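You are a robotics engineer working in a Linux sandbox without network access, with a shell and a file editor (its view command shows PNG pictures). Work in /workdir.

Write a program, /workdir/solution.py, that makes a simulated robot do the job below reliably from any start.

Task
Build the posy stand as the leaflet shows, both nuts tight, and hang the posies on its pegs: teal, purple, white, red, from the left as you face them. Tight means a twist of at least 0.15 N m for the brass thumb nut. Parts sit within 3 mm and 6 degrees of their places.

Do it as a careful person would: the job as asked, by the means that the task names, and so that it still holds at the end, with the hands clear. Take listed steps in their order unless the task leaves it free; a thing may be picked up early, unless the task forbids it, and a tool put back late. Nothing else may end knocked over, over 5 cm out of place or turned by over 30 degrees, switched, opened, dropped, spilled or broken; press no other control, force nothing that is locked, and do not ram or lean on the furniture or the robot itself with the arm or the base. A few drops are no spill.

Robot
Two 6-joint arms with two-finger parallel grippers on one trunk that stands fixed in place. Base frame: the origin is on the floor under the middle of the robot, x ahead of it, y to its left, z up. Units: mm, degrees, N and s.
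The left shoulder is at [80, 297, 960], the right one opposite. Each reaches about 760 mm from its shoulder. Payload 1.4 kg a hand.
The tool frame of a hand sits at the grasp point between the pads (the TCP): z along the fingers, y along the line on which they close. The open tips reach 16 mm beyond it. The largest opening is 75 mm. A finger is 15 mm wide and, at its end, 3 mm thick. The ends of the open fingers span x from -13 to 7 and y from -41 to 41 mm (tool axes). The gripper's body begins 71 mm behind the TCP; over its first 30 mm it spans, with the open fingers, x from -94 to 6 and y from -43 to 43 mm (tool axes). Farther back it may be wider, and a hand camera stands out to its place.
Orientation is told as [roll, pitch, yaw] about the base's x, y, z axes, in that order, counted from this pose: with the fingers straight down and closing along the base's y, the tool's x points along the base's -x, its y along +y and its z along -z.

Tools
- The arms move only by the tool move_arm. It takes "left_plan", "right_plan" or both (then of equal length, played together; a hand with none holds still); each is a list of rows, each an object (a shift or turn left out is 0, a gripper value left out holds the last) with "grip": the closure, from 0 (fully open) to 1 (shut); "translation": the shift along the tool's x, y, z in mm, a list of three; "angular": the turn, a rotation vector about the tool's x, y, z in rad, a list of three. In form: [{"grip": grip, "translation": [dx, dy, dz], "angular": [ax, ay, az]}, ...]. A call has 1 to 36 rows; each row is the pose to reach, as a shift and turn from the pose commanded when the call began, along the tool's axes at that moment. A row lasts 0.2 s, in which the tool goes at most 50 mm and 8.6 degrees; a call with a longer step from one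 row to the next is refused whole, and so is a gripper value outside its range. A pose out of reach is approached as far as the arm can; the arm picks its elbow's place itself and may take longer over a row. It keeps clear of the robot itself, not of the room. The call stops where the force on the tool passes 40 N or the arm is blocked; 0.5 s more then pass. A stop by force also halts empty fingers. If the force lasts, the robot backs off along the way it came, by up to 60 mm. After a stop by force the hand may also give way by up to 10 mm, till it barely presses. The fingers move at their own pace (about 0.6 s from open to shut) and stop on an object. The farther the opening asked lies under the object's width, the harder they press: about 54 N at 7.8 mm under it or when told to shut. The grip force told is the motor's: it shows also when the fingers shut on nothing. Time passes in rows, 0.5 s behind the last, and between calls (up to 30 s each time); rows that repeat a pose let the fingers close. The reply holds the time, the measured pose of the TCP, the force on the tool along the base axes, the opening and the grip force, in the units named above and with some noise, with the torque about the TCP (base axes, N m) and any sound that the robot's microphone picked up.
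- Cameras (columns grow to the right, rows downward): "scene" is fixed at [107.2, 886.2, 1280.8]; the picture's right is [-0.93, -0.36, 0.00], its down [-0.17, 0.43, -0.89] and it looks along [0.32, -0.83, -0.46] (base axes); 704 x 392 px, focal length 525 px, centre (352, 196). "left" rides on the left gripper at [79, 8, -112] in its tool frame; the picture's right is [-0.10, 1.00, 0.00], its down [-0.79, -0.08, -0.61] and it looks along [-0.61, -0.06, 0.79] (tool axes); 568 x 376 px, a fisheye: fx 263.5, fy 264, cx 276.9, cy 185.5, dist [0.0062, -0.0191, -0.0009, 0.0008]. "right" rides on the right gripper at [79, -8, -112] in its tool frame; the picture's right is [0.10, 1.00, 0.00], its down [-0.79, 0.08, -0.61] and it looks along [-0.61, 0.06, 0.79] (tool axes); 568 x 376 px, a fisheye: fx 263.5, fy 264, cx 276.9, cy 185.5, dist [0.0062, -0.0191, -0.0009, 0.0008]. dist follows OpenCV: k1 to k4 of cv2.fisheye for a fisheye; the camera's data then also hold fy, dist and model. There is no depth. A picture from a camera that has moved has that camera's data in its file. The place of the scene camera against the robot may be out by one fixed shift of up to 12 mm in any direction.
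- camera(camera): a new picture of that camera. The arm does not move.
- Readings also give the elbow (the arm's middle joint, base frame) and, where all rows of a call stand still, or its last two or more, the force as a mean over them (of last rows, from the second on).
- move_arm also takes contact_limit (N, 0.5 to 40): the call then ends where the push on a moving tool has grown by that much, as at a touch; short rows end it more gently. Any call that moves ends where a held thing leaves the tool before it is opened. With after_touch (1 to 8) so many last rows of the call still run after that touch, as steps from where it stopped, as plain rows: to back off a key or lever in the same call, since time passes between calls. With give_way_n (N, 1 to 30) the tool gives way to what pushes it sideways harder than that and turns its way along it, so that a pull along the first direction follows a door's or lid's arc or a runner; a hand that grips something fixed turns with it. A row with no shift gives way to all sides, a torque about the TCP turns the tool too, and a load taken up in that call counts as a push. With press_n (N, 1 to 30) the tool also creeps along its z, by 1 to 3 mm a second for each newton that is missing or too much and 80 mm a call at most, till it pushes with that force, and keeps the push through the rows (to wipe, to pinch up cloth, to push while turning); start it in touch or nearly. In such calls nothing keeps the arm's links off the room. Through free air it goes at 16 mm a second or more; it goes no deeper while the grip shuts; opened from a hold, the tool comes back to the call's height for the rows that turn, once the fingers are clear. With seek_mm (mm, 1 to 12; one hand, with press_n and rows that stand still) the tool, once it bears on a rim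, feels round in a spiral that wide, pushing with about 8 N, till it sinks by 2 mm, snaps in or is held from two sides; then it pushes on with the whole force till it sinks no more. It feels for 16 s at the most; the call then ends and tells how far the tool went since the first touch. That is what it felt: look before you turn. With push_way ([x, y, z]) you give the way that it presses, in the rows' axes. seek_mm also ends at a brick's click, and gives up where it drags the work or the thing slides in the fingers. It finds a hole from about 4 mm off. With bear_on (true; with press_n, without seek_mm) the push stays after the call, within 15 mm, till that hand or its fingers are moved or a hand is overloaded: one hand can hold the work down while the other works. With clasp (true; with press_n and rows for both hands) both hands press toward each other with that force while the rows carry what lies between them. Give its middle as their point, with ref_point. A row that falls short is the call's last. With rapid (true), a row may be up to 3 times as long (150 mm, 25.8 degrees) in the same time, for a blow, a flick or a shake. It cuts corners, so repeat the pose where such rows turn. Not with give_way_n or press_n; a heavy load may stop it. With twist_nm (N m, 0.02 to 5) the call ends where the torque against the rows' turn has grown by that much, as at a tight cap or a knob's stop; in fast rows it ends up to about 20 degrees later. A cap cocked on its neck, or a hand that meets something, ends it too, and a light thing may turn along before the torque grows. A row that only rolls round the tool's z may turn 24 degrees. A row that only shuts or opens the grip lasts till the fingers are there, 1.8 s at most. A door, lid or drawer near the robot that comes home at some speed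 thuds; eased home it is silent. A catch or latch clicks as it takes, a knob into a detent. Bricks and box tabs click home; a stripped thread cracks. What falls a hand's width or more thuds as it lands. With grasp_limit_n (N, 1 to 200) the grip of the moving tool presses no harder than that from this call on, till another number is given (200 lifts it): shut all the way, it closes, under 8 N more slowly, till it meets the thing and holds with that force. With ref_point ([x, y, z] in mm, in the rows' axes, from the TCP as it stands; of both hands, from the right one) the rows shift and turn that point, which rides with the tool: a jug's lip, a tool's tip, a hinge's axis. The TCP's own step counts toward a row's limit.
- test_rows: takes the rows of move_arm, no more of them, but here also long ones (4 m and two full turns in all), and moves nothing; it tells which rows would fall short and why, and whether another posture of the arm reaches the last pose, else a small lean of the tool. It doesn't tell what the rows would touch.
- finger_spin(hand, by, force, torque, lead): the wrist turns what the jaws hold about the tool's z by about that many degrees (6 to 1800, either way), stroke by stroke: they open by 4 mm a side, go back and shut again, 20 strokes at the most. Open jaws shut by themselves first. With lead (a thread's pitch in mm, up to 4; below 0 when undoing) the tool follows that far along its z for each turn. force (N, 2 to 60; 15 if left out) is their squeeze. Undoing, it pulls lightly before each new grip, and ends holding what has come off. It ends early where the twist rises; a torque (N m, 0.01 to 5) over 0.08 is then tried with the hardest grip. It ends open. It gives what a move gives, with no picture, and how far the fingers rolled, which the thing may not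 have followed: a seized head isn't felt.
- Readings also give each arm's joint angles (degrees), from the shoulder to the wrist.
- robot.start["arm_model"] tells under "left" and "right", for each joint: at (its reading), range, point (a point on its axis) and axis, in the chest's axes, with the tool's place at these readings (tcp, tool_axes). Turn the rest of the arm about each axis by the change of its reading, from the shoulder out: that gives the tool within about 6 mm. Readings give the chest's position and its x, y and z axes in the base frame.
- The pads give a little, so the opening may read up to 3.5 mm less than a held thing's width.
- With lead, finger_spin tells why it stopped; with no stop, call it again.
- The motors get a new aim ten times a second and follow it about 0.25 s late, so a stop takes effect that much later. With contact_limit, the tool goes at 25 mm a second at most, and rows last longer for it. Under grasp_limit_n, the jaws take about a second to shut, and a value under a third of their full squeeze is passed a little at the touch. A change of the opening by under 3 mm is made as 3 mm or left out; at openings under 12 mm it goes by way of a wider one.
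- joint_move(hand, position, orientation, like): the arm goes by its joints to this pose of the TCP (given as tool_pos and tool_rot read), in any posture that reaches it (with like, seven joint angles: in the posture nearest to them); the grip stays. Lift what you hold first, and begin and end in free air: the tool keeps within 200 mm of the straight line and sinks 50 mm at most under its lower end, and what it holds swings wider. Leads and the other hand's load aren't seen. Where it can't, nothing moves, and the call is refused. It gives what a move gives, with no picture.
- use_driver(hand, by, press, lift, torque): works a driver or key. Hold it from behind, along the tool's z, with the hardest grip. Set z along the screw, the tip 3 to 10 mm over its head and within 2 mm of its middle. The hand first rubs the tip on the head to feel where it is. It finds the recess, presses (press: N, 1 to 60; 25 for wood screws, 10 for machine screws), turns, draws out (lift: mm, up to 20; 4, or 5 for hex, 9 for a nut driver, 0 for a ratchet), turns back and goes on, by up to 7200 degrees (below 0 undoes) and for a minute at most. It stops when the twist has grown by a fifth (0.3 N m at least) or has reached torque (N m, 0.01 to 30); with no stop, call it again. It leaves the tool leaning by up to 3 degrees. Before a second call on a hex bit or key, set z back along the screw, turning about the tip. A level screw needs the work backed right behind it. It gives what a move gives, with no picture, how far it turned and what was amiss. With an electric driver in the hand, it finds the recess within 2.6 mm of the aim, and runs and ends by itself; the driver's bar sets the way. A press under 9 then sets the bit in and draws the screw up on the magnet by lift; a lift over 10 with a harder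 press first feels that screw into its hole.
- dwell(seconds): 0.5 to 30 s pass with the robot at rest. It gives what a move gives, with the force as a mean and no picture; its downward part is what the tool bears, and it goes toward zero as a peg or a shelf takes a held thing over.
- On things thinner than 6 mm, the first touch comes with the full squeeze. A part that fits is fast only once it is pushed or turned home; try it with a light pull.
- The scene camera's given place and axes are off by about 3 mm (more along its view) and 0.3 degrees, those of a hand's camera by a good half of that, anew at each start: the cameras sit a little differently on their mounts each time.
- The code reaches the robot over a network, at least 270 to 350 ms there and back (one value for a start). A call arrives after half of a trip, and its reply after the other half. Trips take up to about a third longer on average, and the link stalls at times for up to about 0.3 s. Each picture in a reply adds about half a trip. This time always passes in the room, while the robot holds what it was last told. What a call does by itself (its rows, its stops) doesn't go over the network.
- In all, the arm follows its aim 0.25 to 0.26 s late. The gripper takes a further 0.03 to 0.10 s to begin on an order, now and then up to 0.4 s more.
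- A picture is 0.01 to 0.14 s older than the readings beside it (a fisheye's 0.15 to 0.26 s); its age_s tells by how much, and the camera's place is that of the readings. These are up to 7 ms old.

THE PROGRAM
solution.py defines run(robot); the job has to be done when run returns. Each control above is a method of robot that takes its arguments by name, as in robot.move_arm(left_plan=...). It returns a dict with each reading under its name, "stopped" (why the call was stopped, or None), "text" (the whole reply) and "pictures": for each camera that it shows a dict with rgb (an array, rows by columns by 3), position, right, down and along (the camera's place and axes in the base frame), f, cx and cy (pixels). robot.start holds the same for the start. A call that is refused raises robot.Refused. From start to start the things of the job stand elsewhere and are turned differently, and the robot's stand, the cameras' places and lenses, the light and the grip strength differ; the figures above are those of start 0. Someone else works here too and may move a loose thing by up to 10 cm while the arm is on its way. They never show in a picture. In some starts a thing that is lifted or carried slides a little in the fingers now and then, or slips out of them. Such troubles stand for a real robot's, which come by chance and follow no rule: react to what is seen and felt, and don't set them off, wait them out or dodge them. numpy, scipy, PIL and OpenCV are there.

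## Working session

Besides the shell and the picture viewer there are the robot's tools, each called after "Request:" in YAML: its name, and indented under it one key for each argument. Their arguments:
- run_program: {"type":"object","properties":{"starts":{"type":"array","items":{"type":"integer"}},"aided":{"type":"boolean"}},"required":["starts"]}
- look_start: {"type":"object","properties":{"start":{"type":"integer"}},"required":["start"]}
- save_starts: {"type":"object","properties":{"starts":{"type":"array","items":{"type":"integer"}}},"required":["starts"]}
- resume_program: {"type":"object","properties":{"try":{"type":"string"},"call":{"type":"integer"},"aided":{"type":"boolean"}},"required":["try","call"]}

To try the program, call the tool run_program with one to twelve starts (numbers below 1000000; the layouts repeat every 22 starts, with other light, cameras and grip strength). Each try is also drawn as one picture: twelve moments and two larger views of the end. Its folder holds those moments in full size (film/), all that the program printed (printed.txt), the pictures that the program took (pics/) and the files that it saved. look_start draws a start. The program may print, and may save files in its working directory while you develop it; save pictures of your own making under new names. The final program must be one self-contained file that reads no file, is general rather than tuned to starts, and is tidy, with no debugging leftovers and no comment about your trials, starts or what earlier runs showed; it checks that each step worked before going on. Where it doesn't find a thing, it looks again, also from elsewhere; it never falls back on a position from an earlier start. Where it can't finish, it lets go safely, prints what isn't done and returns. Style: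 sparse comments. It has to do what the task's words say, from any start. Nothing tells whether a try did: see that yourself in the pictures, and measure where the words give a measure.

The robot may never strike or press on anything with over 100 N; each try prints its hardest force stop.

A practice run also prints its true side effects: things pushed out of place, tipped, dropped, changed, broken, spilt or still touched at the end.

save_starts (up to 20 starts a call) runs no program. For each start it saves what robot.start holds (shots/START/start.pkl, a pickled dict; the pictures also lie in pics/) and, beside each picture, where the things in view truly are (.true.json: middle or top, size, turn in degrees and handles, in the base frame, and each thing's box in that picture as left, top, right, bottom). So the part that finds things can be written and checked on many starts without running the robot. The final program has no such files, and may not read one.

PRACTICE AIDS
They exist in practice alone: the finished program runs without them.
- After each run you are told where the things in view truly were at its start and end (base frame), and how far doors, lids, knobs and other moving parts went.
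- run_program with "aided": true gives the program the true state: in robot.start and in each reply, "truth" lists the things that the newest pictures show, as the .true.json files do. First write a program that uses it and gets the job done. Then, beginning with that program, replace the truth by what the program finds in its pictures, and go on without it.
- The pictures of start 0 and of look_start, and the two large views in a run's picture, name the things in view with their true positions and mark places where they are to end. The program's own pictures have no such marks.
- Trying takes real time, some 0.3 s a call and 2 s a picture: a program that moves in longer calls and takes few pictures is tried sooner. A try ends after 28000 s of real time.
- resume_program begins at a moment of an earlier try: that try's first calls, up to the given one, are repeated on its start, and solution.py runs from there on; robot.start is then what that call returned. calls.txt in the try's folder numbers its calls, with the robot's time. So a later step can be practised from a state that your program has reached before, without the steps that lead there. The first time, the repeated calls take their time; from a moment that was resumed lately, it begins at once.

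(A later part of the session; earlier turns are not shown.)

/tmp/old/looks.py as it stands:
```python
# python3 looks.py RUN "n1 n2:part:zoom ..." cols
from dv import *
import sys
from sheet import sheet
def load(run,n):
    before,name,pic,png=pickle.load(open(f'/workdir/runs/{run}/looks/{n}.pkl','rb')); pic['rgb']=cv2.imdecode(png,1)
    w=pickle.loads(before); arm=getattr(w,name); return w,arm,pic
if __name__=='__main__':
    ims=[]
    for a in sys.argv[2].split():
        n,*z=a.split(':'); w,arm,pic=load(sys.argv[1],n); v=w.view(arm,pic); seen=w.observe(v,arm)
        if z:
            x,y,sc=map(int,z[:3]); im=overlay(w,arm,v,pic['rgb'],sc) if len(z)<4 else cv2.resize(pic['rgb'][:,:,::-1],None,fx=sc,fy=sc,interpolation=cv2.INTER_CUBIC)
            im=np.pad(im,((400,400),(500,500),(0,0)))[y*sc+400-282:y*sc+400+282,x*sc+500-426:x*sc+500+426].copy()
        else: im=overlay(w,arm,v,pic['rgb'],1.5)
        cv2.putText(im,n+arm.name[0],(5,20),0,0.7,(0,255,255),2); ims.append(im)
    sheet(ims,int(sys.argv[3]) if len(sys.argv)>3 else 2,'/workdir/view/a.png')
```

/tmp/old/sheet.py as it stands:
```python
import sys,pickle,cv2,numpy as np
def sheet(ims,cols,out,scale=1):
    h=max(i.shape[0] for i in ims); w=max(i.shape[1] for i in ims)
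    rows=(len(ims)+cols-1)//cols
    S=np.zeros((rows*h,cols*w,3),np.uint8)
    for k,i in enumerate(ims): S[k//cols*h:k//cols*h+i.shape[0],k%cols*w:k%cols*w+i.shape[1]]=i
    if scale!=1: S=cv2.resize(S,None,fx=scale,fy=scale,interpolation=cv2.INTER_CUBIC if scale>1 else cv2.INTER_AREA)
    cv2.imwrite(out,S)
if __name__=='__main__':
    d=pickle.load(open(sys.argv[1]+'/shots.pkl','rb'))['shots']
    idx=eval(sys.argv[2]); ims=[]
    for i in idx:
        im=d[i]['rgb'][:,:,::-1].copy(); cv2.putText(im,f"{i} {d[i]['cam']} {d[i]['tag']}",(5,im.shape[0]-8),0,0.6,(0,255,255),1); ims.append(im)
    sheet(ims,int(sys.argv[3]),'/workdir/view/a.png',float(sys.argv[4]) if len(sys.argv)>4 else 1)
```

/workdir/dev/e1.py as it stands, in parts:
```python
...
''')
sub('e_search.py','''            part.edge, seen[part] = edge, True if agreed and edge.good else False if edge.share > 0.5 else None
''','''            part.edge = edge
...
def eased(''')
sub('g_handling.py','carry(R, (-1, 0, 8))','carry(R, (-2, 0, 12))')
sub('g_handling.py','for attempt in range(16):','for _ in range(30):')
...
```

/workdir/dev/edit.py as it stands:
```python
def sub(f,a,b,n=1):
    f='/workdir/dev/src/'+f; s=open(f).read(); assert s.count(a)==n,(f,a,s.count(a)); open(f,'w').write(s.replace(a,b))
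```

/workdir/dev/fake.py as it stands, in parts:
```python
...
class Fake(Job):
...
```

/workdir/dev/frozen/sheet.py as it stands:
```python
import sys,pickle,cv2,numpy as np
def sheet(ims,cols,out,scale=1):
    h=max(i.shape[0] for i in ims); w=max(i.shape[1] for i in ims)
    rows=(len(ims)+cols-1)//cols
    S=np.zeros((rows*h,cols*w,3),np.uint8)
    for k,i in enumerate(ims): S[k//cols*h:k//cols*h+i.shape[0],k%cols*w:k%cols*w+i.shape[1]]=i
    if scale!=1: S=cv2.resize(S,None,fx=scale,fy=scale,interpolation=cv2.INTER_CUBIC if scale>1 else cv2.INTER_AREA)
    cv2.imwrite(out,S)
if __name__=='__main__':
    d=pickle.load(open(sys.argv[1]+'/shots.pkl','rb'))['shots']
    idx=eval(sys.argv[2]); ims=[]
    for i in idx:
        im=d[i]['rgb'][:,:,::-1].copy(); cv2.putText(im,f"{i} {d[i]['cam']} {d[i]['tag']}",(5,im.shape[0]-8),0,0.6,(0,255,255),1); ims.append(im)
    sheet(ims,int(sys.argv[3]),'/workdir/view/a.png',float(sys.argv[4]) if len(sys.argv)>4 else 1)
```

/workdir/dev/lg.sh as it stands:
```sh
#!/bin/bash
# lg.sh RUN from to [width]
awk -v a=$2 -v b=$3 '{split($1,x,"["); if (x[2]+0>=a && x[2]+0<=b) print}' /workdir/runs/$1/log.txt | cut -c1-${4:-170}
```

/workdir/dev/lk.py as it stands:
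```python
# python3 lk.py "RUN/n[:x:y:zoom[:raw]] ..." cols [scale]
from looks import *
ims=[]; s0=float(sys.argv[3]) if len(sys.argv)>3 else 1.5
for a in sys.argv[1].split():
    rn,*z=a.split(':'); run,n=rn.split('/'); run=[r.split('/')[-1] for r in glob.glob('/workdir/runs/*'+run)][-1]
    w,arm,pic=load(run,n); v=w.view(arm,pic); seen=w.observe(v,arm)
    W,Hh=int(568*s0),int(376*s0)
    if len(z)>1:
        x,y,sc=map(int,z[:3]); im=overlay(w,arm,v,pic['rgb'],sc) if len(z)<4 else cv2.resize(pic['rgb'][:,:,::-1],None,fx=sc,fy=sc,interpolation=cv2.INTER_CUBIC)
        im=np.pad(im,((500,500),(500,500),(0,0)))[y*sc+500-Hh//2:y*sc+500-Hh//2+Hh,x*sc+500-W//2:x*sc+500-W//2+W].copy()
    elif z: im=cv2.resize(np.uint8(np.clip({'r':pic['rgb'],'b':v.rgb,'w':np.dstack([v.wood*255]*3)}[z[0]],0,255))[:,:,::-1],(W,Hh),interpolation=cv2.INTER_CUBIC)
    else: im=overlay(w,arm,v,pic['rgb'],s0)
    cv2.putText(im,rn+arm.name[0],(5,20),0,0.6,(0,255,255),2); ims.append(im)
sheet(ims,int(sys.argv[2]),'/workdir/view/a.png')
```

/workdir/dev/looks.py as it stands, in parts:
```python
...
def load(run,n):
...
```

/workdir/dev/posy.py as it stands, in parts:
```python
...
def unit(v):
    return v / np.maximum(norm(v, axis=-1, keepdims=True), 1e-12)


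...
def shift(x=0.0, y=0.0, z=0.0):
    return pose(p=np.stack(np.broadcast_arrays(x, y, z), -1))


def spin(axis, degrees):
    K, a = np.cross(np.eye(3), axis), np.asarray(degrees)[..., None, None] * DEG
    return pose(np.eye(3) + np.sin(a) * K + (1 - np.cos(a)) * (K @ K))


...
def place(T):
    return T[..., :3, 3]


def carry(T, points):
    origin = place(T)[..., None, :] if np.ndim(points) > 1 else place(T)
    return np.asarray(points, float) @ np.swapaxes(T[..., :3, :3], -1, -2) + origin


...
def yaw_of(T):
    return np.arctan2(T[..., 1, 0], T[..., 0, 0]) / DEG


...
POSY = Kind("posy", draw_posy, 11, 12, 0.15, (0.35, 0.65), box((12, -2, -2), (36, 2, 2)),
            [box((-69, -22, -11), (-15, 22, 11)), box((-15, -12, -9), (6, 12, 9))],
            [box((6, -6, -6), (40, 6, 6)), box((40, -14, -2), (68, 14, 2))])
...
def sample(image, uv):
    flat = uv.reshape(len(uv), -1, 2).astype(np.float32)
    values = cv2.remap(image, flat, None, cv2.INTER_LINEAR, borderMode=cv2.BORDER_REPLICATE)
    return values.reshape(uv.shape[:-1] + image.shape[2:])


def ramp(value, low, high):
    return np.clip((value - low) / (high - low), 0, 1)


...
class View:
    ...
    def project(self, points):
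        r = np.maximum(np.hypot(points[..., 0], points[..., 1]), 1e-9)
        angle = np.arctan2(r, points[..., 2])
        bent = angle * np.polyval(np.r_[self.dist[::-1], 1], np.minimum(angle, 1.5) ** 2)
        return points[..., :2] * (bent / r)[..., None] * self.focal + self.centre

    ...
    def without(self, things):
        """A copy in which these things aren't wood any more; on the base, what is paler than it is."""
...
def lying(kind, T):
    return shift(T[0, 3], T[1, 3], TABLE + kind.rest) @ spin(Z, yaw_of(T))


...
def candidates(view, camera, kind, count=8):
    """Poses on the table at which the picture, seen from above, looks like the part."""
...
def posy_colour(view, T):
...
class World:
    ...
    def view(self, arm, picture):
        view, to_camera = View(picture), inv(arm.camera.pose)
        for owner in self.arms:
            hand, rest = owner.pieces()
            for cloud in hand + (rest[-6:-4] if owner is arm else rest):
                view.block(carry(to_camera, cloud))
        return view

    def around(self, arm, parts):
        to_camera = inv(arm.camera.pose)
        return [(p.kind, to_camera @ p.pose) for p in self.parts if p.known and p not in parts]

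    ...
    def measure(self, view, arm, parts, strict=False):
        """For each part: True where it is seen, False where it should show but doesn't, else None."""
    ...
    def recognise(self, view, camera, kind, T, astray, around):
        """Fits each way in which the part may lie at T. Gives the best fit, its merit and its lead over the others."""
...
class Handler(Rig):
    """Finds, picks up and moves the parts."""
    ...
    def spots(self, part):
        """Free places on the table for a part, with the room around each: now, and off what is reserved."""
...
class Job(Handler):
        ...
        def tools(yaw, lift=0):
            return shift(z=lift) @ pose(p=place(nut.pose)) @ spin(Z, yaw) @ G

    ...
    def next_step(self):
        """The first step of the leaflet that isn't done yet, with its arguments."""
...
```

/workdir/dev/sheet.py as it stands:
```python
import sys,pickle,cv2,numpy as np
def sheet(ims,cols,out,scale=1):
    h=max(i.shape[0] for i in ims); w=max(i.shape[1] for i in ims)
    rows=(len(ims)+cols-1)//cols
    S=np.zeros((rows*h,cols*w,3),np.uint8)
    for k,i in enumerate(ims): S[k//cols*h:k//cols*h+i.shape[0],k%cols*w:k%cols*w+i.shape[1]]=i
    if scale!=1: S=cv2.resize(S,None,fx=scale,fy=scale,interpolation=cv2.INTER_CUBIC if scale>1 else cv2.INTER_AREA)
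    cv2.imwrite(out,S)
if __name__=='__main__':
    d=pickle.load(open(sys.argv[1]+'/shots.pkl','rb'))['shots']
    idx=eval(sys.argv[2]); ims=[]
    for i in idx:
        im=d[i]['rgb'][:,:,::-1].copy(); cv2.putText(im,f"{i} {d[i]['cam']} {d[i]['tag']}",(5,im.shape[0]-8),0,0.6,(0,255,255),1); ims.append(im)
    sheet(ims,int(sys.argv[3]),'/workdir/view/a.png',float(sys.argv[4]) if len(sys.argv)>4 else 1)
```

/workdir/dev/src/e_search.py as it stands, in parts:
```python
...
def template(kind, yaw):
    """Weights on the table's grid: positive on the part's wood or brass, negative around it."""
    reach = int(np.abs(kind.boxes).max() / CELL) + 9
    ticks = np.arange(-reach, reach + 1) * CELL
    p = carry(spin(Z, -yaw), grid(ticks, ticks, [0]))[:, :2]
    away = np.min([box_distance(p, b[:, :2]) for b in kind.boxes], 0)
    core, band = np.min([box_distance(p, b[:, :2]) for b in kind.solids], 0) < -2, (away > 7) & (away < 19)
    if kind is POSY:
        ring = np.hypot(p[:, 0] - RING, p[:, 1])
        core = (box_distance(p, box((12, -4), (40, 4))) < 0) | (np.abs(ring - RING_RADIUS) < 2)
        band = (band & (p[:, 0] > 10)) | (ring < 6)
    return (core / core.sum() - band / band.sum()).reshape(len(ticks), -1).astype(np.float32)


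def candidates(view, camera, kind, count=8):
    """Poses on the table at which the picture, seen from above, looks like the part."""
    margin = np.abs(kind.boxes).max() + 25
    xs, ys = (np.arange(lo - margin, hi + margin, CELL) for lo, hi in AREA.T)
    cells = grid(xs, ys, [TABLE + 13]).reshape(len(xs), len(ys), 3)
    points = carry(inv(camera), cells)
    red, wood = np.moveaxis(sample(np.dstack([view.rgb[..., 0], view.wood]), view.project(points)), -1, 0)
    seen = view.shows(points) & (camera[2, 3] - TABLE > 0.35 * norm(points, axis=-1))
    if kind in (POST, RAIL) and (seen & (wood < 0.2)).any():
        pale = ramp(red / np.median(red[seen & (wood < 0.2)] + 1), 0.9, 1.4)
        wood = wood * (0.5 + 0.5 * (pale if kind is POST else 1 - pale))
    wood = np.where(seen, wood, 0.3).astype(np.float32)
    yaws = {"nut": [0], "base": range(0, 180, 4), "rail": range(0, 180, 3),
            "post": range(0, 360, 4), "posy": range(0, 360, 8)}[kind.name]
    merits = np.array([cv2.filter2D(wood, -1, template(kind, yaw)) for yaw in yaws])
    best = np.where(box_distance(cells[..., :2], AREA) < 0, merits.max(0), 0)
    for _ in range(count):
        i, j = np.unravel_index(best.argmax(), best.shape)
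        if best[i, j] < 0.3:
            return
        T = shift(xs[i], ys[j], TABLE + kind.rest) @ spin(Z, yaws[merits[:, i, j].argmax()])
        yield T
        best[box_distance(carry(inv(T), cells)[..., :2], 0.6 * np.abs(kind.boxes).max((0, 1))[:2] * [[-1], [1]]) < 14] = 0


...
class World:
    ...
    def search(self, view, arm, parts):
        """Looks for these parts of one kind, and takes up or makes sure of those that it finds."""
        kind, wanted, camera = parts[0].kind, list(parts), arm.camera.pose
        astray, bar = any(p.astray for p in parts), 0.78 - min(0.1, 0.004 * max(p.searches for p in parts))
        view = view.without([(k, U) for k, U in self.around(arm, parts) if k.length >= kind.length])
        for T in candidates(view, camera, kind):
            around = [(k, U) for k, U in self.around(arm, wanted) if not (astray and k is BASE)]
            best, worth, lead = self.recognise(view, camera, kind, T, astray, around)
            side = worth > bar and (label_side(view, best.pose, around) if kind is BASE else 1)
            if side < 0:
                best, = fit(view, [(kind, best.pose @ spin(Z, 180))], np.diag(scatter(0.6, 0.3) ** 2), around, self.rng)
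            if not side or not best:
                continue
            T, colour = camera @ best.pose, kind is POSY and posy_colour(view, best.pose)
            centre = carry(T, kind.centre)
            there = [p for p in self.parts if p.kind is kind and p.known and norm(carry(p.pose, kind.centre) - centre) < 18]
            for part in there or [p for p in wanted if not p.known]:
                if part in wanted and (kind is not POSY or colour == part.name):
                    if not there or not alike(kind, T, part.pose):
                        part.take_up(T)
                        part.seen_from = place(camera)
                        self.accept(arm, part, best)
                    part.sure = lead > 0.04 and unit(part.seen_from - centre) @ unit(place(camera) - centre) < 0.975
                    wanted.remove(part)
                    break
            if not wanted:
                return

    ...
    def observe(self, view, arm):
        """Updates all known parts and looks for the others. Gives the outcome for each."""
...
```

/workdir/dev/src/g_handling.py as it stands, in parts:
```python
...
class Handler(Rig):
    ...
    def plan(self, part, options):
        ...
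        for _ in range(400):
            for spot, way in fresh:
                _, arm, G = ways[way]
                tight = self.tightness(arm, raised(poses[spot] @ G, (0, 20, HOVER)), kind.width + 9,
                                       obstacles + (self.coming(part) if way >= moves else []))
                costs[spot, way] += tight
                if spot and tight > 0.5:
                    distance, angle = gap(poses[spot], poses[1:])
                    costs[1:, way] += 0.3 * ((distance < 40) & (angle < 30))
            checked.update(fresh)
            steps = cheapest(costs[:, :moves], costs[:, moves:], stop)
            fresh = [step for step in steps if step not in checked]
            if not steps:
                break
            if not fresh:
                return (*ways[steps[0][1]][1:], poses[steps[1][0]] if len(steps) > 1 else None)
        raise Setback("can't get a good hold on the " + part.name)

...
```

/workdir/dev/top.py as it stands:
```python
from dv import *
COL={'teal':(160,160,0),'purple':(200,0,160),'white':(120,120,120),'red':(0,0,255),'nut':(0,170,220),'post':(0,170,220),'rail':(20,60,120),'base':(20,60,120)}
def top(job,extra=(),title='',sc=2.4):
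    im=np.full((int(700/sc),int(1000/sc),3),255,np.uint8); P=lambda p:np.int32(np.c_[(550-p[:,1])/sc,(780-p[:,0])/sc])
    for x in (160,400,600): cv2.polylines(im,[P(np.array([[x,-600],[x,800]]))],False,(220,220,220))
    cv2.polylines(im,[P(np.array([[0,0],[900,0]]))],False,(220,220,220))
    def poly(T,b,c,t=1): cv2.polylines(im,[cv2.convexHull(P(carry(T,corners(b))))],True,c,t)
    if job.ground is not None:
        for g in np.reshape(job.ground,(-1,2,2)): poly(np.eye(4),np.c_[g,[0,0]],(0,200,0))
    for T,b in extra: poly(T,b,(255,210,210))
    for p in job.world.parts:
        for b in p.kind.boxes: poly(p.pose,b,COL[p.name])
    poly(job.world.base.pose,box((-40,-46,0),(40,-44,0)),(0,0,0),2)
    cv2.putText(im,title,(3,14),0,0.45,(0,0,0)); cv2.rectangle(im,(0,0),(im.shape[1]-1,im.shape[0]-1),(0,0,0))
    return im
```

```bash
cd /workdir/dev; grep -A4 "^10 " t10.out | cut -c1-330 | head -20; cat fake.py | head -70
```

```text
10 can't get a good hold on the nut ['bring_base', 'make_ready', 'plan'] ['Lpost', 'Lpost', 'Lrail']
   nut [403. 142. 740.] base [660. 166. 740.   0.  -0.  97.] [(0.1, 'left'), (0.3, 'left'), (0.4, 'left'), (0.6, 'left'), (0.8, 'left'), (0.9, 'left'), (2.4, 'left'), (2.1, 'left'), (2.3, 'right'), (1.6, 'right'), (1.4, 'right'), (1.4, 'right'), (1.3, 'right')]
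10 can't get a good hold on the nut ['bring_base', 'make_ready', 'plan'] ['Lpost', 'Lpost', 'Lrail']
   nut [403. 142. 740.] base [660. 166. 740.   0.  -0.  97.] [(0.1, 'left'), (0.3, 'left'), (0.4, 'left'), (0.6, 'left'), (0.8, 'left'), (0.9, 'left'), (2.4, 'left'), (2.1, 'left'), (1.8, 'right'), (1.5, 'right'), (1.4, 'right'), (1.5, 'right')]
10 276s cpu 52 Lpost Lpost Lpost Lpost Lrail []
11 971s cpu 72 Lpost Lpost Lpost Lpost Lrail Ldrag31 Lrail Rnut Rturn120 Lnut Lturn152 Rteal Lteal Rpurple Rwhite Rwhite Rred Rred [('pick teal', 'left', -0.2)]
12 1020s cpu 89 Lpost Lpost Lpost Lpost Ldrag31 Lrail Rnut Rturn136 Rnut Lnut Lturn152 Rteal Rteal Rpurple Lwhite Rwhite Lred Lred []
13 1005s cpu 75 Lpost Lpost Lpost Lpost Lrail Ldrag31 Lrail Lnut Lturn120 Lnut Lturn152 Rteal Lteal Rpurple Lwhite Rwhite Rred Rred [('pick teal', 'left', -0.9)]
14 1151s cpu 102 Lpost Lpost Lpost Lpost Lrail Rdrag19 Ldrag10 Rdrag4 Lrail Rnut Rturn136 Lnut Lnut Lturn152 Rteal Lteal Rpurple Rwhite Rred Lred [('pick teal', 'left', -0.9)]
from top import *
import posy,lay,time,sys
from sheet import sheet
class Fake(Job):
    def __init__(s,k,seed=0,jit=0):
        class R: start=pickle.load(open(f'/workdir/shots/{k}/start.pkl','rb'))
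        super().__init__(R); w=s.world; rng=np.random.default_rng(seed); s.rng=np.random.default_rng(seed+1)
        s.t=0; s.events=[]; s.hits=[]; s.pics=[]; s.k=k; s.where=''
        used=[]
        for name,T in truths(lay.layout(k)):
            p=next(p for p in w.parts if p.name==name and p not in used); used.append(p)
            p.lay(shift(*rng.normal(0,jit,2))@T,1,1); p.sure=True
        for a in w.arms:
            if jit: w.state.x[a.offsets]+=rng.normal(0,1.6*DEG,6)
            a.opening=0
        s.bound_ground()
        for a in w.arms: s.park(a)
    def lead(s,arm,q,push=None): return np.zeros(6)
    def play(s,arm,path,grips=None,**o):
        path=np.array(path); s.t+=0.2*len(path)+1
        if len(path)>9 and np.abs(path[-1]-path[-2]).max()>1e-6: path=path[:-8]
        w=s.world
        if not grips and not getattr(s,'quiet',0):
            obs=s.obstacles(arm,[p for p in w.parts if p.known and min(box_distance(carry(inv(p.pose),place(arm.frames(path)[6])),b).min() for b in p.kind.boxes)<12])
            c=s.clearance(arm,path,None,None,obs)
            if c.min()<0 and s.where!='drag': s.hits.append((s.where,arm.name,round(float(c.min()),1)))
        arm.q=path[-1]; arm.aim=arm.chain.tool(arm.q)
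    def follow(s,arm,path,mm,degrees,push=None,shake=0):
        s.t+=1.6*bool(shake); super().follow(arm,path,mm,degrees)
    def grip(s,arm,opening,limit=200):
        s.t+=1.3; arm.opening=opening
        if opening==0:
            for p in s.world.parts:
                if min(box_distance(carry(inv(p.pose),carry(arm.pose,(0,0,8))),b) for b in p.kind.boxes)<4: arm.opening=p.kind.width-0.8
    def look(s,arm): s.t+=0.8; return None,{p:True for p in s.world.parts}
    def pick(s,arm,part,G): s.events.append(arm.name[0].upper()+part.name); s.where='pick '+part.name; super().pick(arm,part,G)
    def drag(s,arm,post,seat,path):
        s.events.append(f'{arm.name[0].upper()}drag{len(path)}'); s.where='drag'; s.pics.append(top(s,s.reserved,f'{s.k} drag')); super().drag(arm,post,seat,path)
    def tighten(s,nut,side):
        _,arm,G=min(s.nut_options(s.stud(side),[0]),key=lambda o:o[0]); s.events.append(f'{arm.name[0].upper()}turn{np.ptp(s.sweep(arm,s.stud(side),G)):.0f}'); s.where='tighten'
        s.park(s.world.other(arm)); s.travel(arm,shift(z=22)@pose(p=place(nut.pose))@spin(Z,s.sweep(arm,s.stud(side),G)[0])@G); s.tight.add(nut)
    def empty_hands(s):
        s.n=getattr(s,'n',0)+1
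        if s.n>4: raise KeyboardInterrupt
        super().empty_hands()
    def watch(s,arm,*a,**k):
        r=super().watch(arm,*a,**k)
        if not r: s.events.append('NOWATCH')
        return r
def play(k,seed=0,jit=0):
    t=time.time(); j=Fake(k,seed,jit); posy.print=lambda *a: j.events.append('<'+str(a[1])+'>'); w=j.world; err=''
    try:
        j.work()
    except (Setback,DeadEnd,KeyboardInterrupt) as e: err='FAIL '+str(e)
    print(k,f'{j.t:.0f}s cpu {time.time()-t:.0f}',' '.join(j.events),err,j.hits,flush=True)
    return (j.pics[:1] or [top(j,j.reserved,f'{k} '+err)])[0]
if __name__=='__main__':
    from multiprocessing import Pool
    ks=eval(sys.argv[1]); seed=int(sys.argv[2]) if len(sys.argv)>2 else 0
    with Pool(2) as P: ims=P.starmap(play,[(k,seed+k,3*bool(seed)) for k in ks],1)
    sheet(ims,4,'/workdir/view/a.png')
```

View /workdir/view/f10.png

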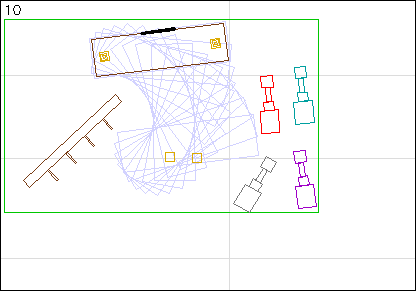

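```bash
cd /workdir/dev; export OMP_NUM_THREADS=1 OPENBLAS_NUM_THREADS=1
cat > p1.py <<'E'
from fake import *
import collections
k=int(sys.argv[1]); j=Fake(k,k,0); w=j.world
plan=Handler.plan; tight=Handler.tightness; C=collections.Counter(); last=[]
def t2(s,arm,tools,opening,obstacles,least=1.5):
    r=tight(s,arm,tools,opening,obstacles,least); C[np.isfinite(r)]+=1; last.append((arm.name,place(tools[0]).round(),round(float(r),2),len(obstacles))); return r
def p2(s,part,options):
    C.clear(); last.clear(); t=time.time()
    try: return plan(s,part,options)
    except Setback:
        print(*last[-12:],sep='\n'); poses,room,lasting=s.spots(part); print('spots',len(poses),(lasting>16).sum(),place(poses[lasting>16])[:10].round()); pickle.dump((s,part,options),open('p1.pkl','wb')) if 0 else 0; raise
    finally: print('plan',part.name,dict(C),round(time.time()-t,1))
Handler.plan=p2; Handler.tightness=t2
for i in range(40):
    j.n=0; step=j.next_step()
    if j.complete: break
    step[0](*step[1:])
E
python3 p1.py 10 2>&1 | tail -42 | cut -c1-200
```

```text
plan rail {np.True_: 23} 0.7
plan rail {np.True_: 23} 0.6
plan rail {np.False_: 2, np.True_: 42} 0.9
('left', array([352., 293., 761.]), inf, 35)
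('left', array([353., 293., 761.]), inf, 35)
('left', array([353., 292., 761.]), inf, 35)
('left', array([353., 291., 761.]), inf, 35)
('left', array([354., 290., 761.]), inf, 35)
('left', array([355., 290., 761.]), inf, 35)
('left', array([356., 290., 761.]), inf, 35)
('left', array([356., 289., 761.]), inf, 35)
('left', array([357., 289., 761.]), inf, 35)
('left', array([358., 289., 761.]), inf, 35)
('left', array([358., 299., 761.]), 2.66, 35)
('left', array([357., 299., 761.]), inf, 35)
spots 1167 800 [[ 647.  474.  740.]
 [ 551.  335.  740.]
 [ 522.  490.  740.]
 [ 668. -189.  740.]
 [ 282. -121.  740.]
 [ 332.  329.  740.]
 [ 495.  456.  740.]
 [ 451.  457.  740.]
 [ 308.  413.  740.]
 [ 635.  -34.  740.]]
plan nut {np.True_: 159, np.False_: 398} 12.9
Traceback (most recent call last):
  File "/workdir/dev/p1.py", line 17, in <module>
    step[0](*step[1:])
    ~~~~~~~^^^^^^^^^^^
  File "/workdir/dev/posy.py", line 1869, in bring_base
    self.make_ready(part, self.options(part, self.goal))
    ~~~~~~~~~~~~~~~^^^^^^^^^^^^^^^^^^^^^^^^^^^^^^^^^^^^^
  File "/workdir/dev/posy.py", line 1513, in make_ready
    arm, G, T = self.plan(part, options)
                ~~~~~~~~~^^^^^^^^^^^^^^^
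  File "/workdir/dev/p1.py", line 9, in p2
    try: return plan(s,part,options)
                ~~~~^^^^^^^^^^^^^^^^
  File "/workdir/dev/posy.py", line 1464, in plan
    raise Setback("can't get a good hold on the " + part.name)
posy.Setback: can't get a good hold on the nut
```

```bash
cd /workdir/dev; export OMP_NUM_THREADS=1 OPENBLAS_NUM_THREADS=1
python3 - <<'E'
from edit import sub
sub('g_handling.py','''                    costs[1:, way] += 0.3 * ((distance < 40) & (angle < 30))
''','''                    costs[1:, way] += 0.3 * ((distance < 40) & (angle < 30))
                    stop[1:] += 0.03 * (distance < 40)
''')
E
python3 build.py; python3 p1.py 10 2>&1 | tail -42 | cut -c1-200 | tr '\n' ';'; echo; ./lg.sh 051_start270 700 800 150 | grep -v "play\|inspect" | cut -c1-130| head -50
```

```text
plan post {np.True_: 18} 1.0;plan post {np.True_: 32} 1.2;plan post {np.True_: 17} 1.0;plan post {np.True_: 31} 1.2;plan rail {np.True_: 23} 0.9;plan rail {np.True_: 23} 1.0;plan rail {np.False_: 2, np.True_: 42} 1.2;plan nut {np.True_: 160, np.False_: 34} 4.8;plan nut {np.True_: 224, np.False_: 39} 3.5;plan nut {np.True_: 171, np.False_: 88} 4.7;plan nut {np.False_: 49, np.True_: 185} 3.3;plan rail {np.True_: 44} 0.8;plan nut {np.True_: 107, np.False_: 32} 1.7;plan nut {np.False_: 6, np.True_: 188} 2.2;plan teal {np.True_: 14, np.False_: 5} 0.5;plan teal {np.True_: 33, np.False_: 11} 0.6;plan purple {np.True_: 30, np.False_: 3} 0.5;plan white {np.False_: 21, np.True_: 28} 0.5;plan red {np.False_: 20, np.True_: 14} 0.5;plan red {np.True_: 30, np.False_: 3} 0.4;
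[700 2187] look right red+0.91/0.85 0.3s
[707 2207] STOPPED stopped in row 8 (right hand): the held thing left the tool; the commanded pose is now the measured one
[707 2207] SETBACK in pick : the red slipped out
[707 2207] > review
[707 2207] > expect rail post post teal purple white nut nut
[711 2219] look left rail+0.82/0.47 post+0.92/0.91 post+0.95/0.88 teal+0.94/0.84 purple+0.89/0.70 white+0.94/0.88 nut+0.99/0.98 nu
[715 2233] look right base+0.94/0.79 rail+1.00/1.00 post+0.82/0.76 post+0.72/0.74 teal+0.73/0.76 purple+0.84/0.81 0.9s
[718 2239] look right base+0.89/0.77 post+1.00/1.00 post+0.78/0.80 0.9s
[721 2244] look right base+0.89/0.70 post+0.78/0.74 post+0.74/0.74 1.1s
[726 2264] look left base+1.00/1.00 rail+0.78/0.66 post+0.99/0.98 nut+1.00/1.00 0.7s
[726 2264]    red known [ 627. -179.  743.] yaw 25 tilt 3 | true ([668.0, -139.0, 751.0], -65.0, 90)
[730 2279] look right base+0.94/0.76 1.0s
[733 2286] look right base+0.97/0.93 post+0.72/0.70 teal+0.87/0.81 0.9s
[736 2292] look right base+0.86/0.70 post+0.74/0.49 1.1s
[739 2299] look right base+0.95/0.84 post+1.00/1.00 post+0.76/0.74 teal+0.70/0.74 nut+0.98/0.98 1.5s
[742 2306] look right base+0.96/0.50 0.5s
[742 2306]    red known [ 619. -169.  753.] yaw 26 tilt 1 | true ([668.0, -139.0, 751.0], -65.0, 90)
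[745 2312] look right  0.8s
[748 2319] look right base+0.61/0.36 post+1.00/1.00 post+0.85/0.79 1.6s
[751 2328] look right base+1.00/1.00 0.8s
[754 2334] look right  0.9s
[757 2341] look right base+1.00/1.00 rail+1.00/1.00 post+0.79/0.33 0.8s
[760 2351] look right  0.9s
[765 2370] look left base+0.98/0.89 post+0.99/0.97 0.9s
[769 2386] look right base+0.73/0.41 0.9s
[772 2392] look right base+0.91/0.72 post+0.95/0.92 0.9s
[776 2404] look left base+0.96/0.83 post+0.85/0.59 0.5s
[780 2420] look left base+0.76/0.36 rail+0.74/0.62 post+1.00/1.00 teal+0.93/0.73 purple+0.91/0.78 white+0.75/0.69 0.8s
[784 2434] look right base+1.00/1.00 post+1.00/1.00 0.8s
[789 2450] look left  0.6s
[789 2450]    red known [ 626. -175.  744.] yaw 25 tilt 3 | true ([668.0, -139.0, 751.0], -65.0, 90)
[793 2466] look right red+0.96/0.88 0.5s
[793 2466]    red sure [ 618. -166.  752.] yaw 25 tilt 1 | true ([668.0, -139.0, 751.0], -65.0, 90)
[793 2466] STEP hang red 90.0
[793 2466] > hang red 90.0
[793 2466] > free_up red
[793 2466] > pick right red
[795 2472] > confirm right red
[796 2472] look right red+0.98/0.93 0.4s
```

```bash
cd /workdir/dev; export OMP_NUM_THREADS=1 OPENBLAS_NUM_THREADS=1; python3 lk.py "$(for n in 718 721 726 730 733 736 739 742 745 748 751 754; do echo -n "051_start270/$n:r "; done)" 4 0.75
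python3 - <<'E'
from looks import *
for n in "718 721 726 730 733 736 739 742 745 748 751 754 757 760".split():
    w,arm,pic=load('051_start270',n); v=w.view(arm,pic); red=w.posies[3]
    w.measure(v,arm,[p for p in w.parts if p.known and p is not red]); cam=arm.camera.pose
    v2=v.without([(k,U) for k,U in w.around(arm,[red]) if k.length>=POSY.length]); out=[]
    T0=shift(656,-149,751)@spin(Z,25)
    cs=[T for T in candidates(v2,cam,POSY) if norm(place(T-T0))<40]
    for T in cs+[T0]:
        e,worth,lead=w.recognise(v2,cam,POSY,T,True,w.around(arm,[red]))
        out.append(e and f'{worth:.2f} m{e.match:.2f} f{e.firm:.2f} sh{e.share:.2f} w{e.weight.sum():.0f} {posy_colour(v2,e.pose)}')
    d=place(cam)-carry(T0,POSY.centre); print(n,f'd{norm(d):.0f} el{np.arcsin(unit(d)[2])/DEG:.0f}',len(cs),out)
E
```

```text
718 d276 el39 3 ['0.12 m0.78 f0.59 sh1.00 w44 None', '0.23 m0.67 f0.50 sh1.00 w44 None', '-42.37 m0.37 f0.33 sh1.00 w44 None', '1.00 m1.00 f1.00 sh1.00 w41 red']
721 d277 el37 3 ['-0.06 m0.39 f0.27 sh1.00 w34 white', '-18.35 m0.53 f0.44 sh1.00 w44 None', '-0.11 m0.29 f0.24 sh1.00 w44 None', '0.98 m0.98 f0.95 sh1.00 w40 red']
726 d342 el25 2 ['0.93 m0.93 f0.92 sh1.00 w40 red', '0.49 m0.49 f0.49 sh1.00 w37 None', '0.91 m0.91 f0.90 sh1.00 w40 red']
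730 d325 el35 3 ['0.09 m0.74 f0.63 sh1.00 w42 None', '0.09 m0.48 f0.49 sh1.00 w44 None', '-0.12 m0.60 f0.54 sh1.00 w36 None', '0.93 m0.93 f0.93 sh1.00 w37 red']
733 d214 el44 1 ['0.66 m0.97 f0.93 sh0.66 w29 None', '0.66 m0.97 f0.93 sh0.66 w29 None']
736 d322 el32 3 ['-0.02 m0.43 f0.31 sh1.00 w38 None', '0.45 m0.45 f0.38 sh1.00 w40 None', '0.03 m0.67 f0.49 sh1.00 w35 None', '0.41 m0.41 f0.43 sh1.00 w22 white']
739 d223 el48 1 ['0.82 m1.00 f1.00 sh0.82 w36 None', '0.82 m1.00 f1.00 sh0.82 w36 None']
742 d290 el39 1 ['1.00 m1.00 f1.00 sh1.00 w40 red', '1.00 m1.00 f1.00 sh1.00 w41 red']
745 d319 el33 3 ['-0.21 m0.49 f0.37 sh1.00 w25 None', '-0.07 m0.64 f0.64 sh1.00 w31 None', '0.04 m0.70 f0.68 sh1.00 w44 None', '0.98 m0.98 f0.93 sh1.00 w35 red']
748 d209 el33 2 ['1.00 m1.00 f1.00 sh1.00 w44 None', '0.49 m0.71 f0.30 sh1.00 w43 white', '0.98 m0.98 f0.96 sh1.00 w44 None']
751 d343 el43 2 ['-0.26 m0.41 f0.38 sh1.00 w26 teal', '0.32 m0.32 f0.34 sh1.00 w41 None', '0.00 m1.00 f1.00 sh0.18 w7 red']
754 d257 el40 3 ['0.98 m0.98 f0.92 sh1.00 w44 None', '0.27 m0.27 f0.13 sh1.00 w43 white', '0.11 m0.11 f0.05 sh1.00 w44 None', '0.98 m0.98 f0.92 sh1.00 w44 None']
757 d361 el37 1 ['0.59 m0.96 f0.91 sh0.59 w23 None', '0.61 m0.96 f0.91 sh0.61 w23 None']
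760 d204 el33 2 ['0.98 m0.98 f0.91 sh1.00 w44 None', '0.95 m0.95 f0.86 sh1.00 w44 None', '0.98 m0.98 f0.91 sh1.00 w44 None']
```

View /workdir/view/a.png

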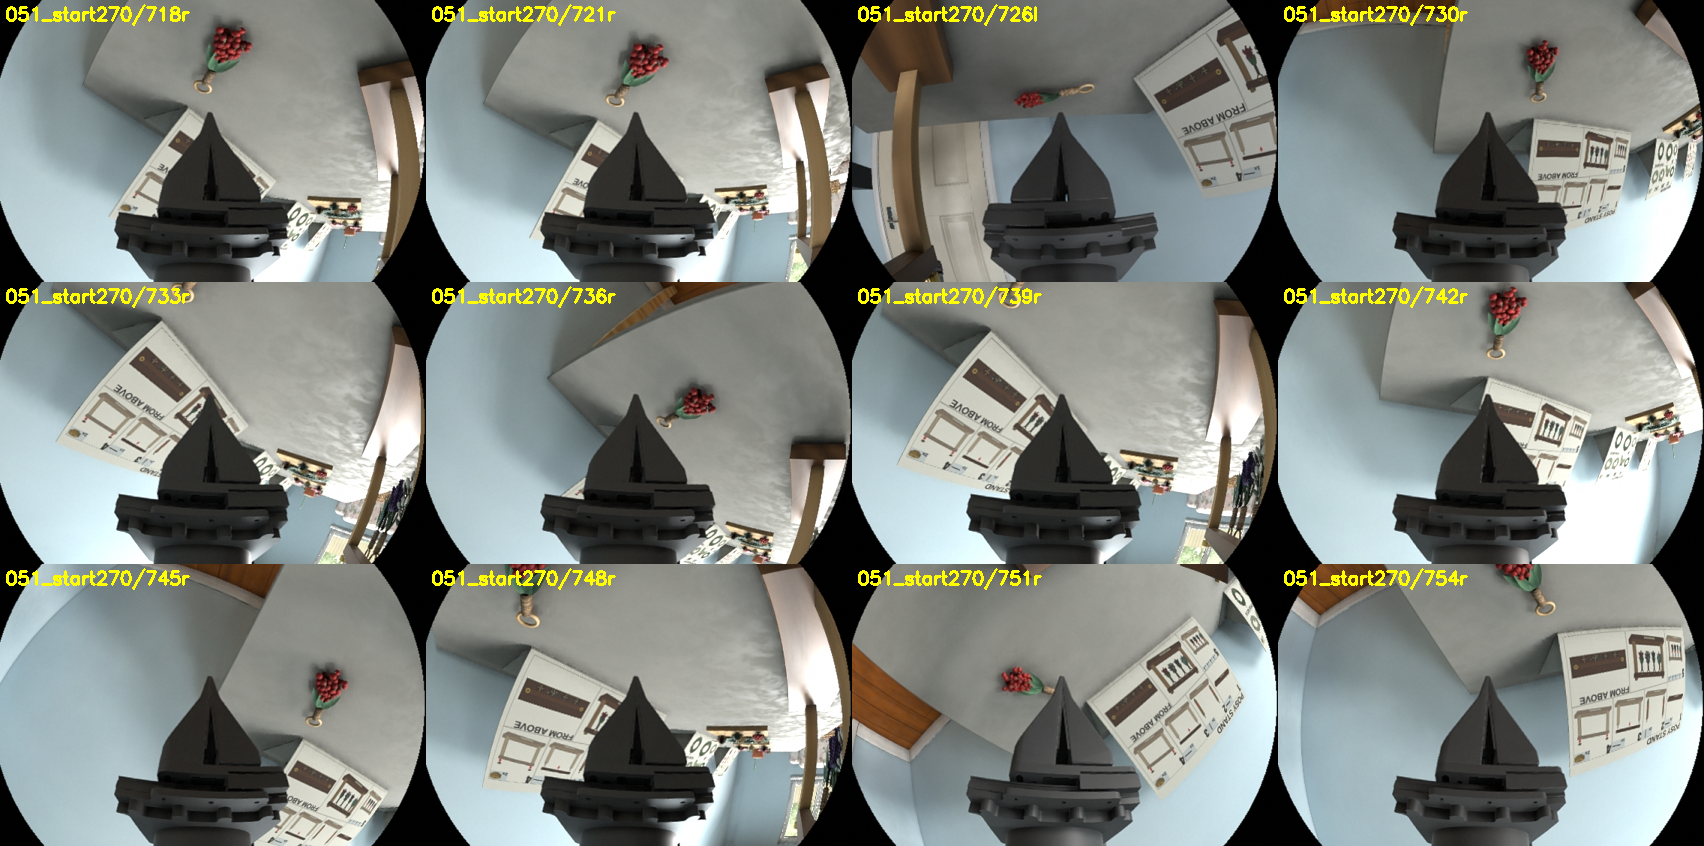

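```bash
cd /workdir/dev; export OMP_NUM_THREADS=1 OPENBLAS_NUM_THREADS=1
cat > sa.py <<'E'
# re-runs all looks in which some astray part was missing; counts right and wrong finds
from looks import *
import re,collections
from multiprocessing import Pool
def one(a):
    run,n=a; w,arm,pic=load(run,n); miss=[(p,p.known) for p in w.parts if not p.sure and p.astray]
    if not miss or not os.path.exists(f'/workdir/runs/{run}/looks/{n}.json'): return []
    v=w.view(arm,pic); w.observe(v,arm); tr=json.load(open(f'/workdir/runs/{run}/looks/{n}.json')); out=[]
    for p,was in miss:
        t=[x for x in tr if (p.name+' posy' if p.kind is POSY else p.name) in x['name']]
        c=place(p.pose) if p.kind is POSY else carry(p.pose,p.kind.middle)
        ok=any(norm((x['centre']-c)[:2])<32 for x in t)
        r='sure' if p.sure else 'known' if p.known and not was else 'miss'
        out.append((p.kind.name,'2nd' if was else '1st',r if ok or r=='miss' else 'WRONG '+r+f' {run}/{n}'))
    return out
import os
jobs=[]
for run in sorted(sum((glob.glob('/workdir/runs/'+p+'*') for p in sys.argv[1].split()),[])):
    run=os.path.basename(run); L=open(f'/workdir/runs/{run}/log.txt').read().split('\n'); first=next((i for i,l in enumerate(L) if 'STEP' in l),0); insp=False
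    for l in L[first:]:
        if '] >' in l: insp='inspect' in l
        if ' look ' in l and insp: jobs.append((run,l[1:].split()[0]))
with Pool(2) as P: R=sum(P.map(one,jobs,4),[])
for k,v in sorted(collections.Counter(R).items()): print(k,v)
E
python3 sa.py "050 051" > sa0.out; 
python3 - <<'E'
from edit import sub
sub('e_search.py','''    red, wood = np.moveaxis(sample(np.dstack([view.rgb[..., 0], view.wood]), view.project(points)), -1, 0)
''','''    red, green, wood = np.moveaxis(sample(np.dstack([view.rgb[..., :2], view.wood]), view.project(points)), -1, 0)
''')
sub('e_search.py','''    wood = np.where(seen, wood, 0.3)''','''    if kind is POSY:
        wood = wood * ramp(green / (red + 1), 0.45, 0.6)
    wood = np.where(seen, wood, 0.3)''')
sub('e_search.py','''        for T in candidates(view, camera, kind):
''','''        for T in [*(lying(kind, p.pose) for p in parts if p.astray), *candidates(view, camera, kind)]:
''')
sub('e_search.py','''                if part in wanted and (kind is not POSY or colour == part.name):
''','''                if part in wanted and (kind is not POSY or colour == part.name or (not colour and only)):
''')
sub('e_search.py','''        view = view.without([(k, U) for k, U in self.around(arm, parts) if k.length >= kind.length])
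''','''        only = astray and sum(not p.sure for p in self.posies) == 1
        view = view.without([(k, U) for k, U in self.around(arm, parts) if k.length >= kind.length])
''')
E
python3 build.py; python3 sa.py "050 051" > sa1.out; paste sa0.out sa1.out | column -t -s$'\t'
```

```text
bash: column: command not found
```

```bash
cd /workdir/dev; cat sa0.out; echo; cat sa1.out
```

```text
('nut', '1st', 'known') 1
('nut', '1st', 'miss') 2
('nut', '2nd', 'sure') 1
('posy', '1st', 'known') 41
('posy', '1st', 'miss') 47
('posy', '2nd', 'miss') 5
('posy', '2nd', 'sure') 40
('rail', '1st', 'known') 4
('rail', '1st', 'miss') 3
('rail', '2nd', 'miss') 3
('rail', '2nd', 'sure') 2

('nut', '1st', 'known') 1
('nut', '1st', 'miss') 2
('nut', '2nd', 'sure') 1
('posy', '1st', 'WRONG known 051_start270/765') 1
('posy', '1st', 'known') 65
('posy', '1st', 'miss') 22
('posy', '2nd', 'miss') 1
('posy', '2nd', 'sure') 44
('rail', '1st', 'known') 3
('rail', '1st', 'miss') 4
('rail', '2nd', 'miss') 3
('rail', '2nd', 'sure') 2
```

```bash
cd /workdir/dev; export OMP_NUM_THREADS=1 OPENBLAS_NUM_THREADS=1; python3 - <<'E'
from looks import *
w,arm,pic=load('051_start270','765'); v=w.view(arm,pic); w.observe(v,arm); p=w.posies[3]; print(place(p.pose),yaw_of(p.pose),place(arm.camera.pose),[t for t in json.load(open('/workdir/runs/051_start270/looks/765.json')) if 'red posy' in t['name']])
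E
python3 lk.py "051_start270/765 051_start274/256 051_start274/260 051_start274/269" 2 1.3
```

```text
[ 672.79 -177.1   737.09] 29.601404507980803 [535.82 191.16 898.51] [{'name': 'red posy', 'centre': [668.0, -139.0, 751.0], 'size': [48.0, 22.0, 138.0], 'yaw': -65.0, 'tilt': 90, 'foot_top_z': [740.0, 762.0]}]
```

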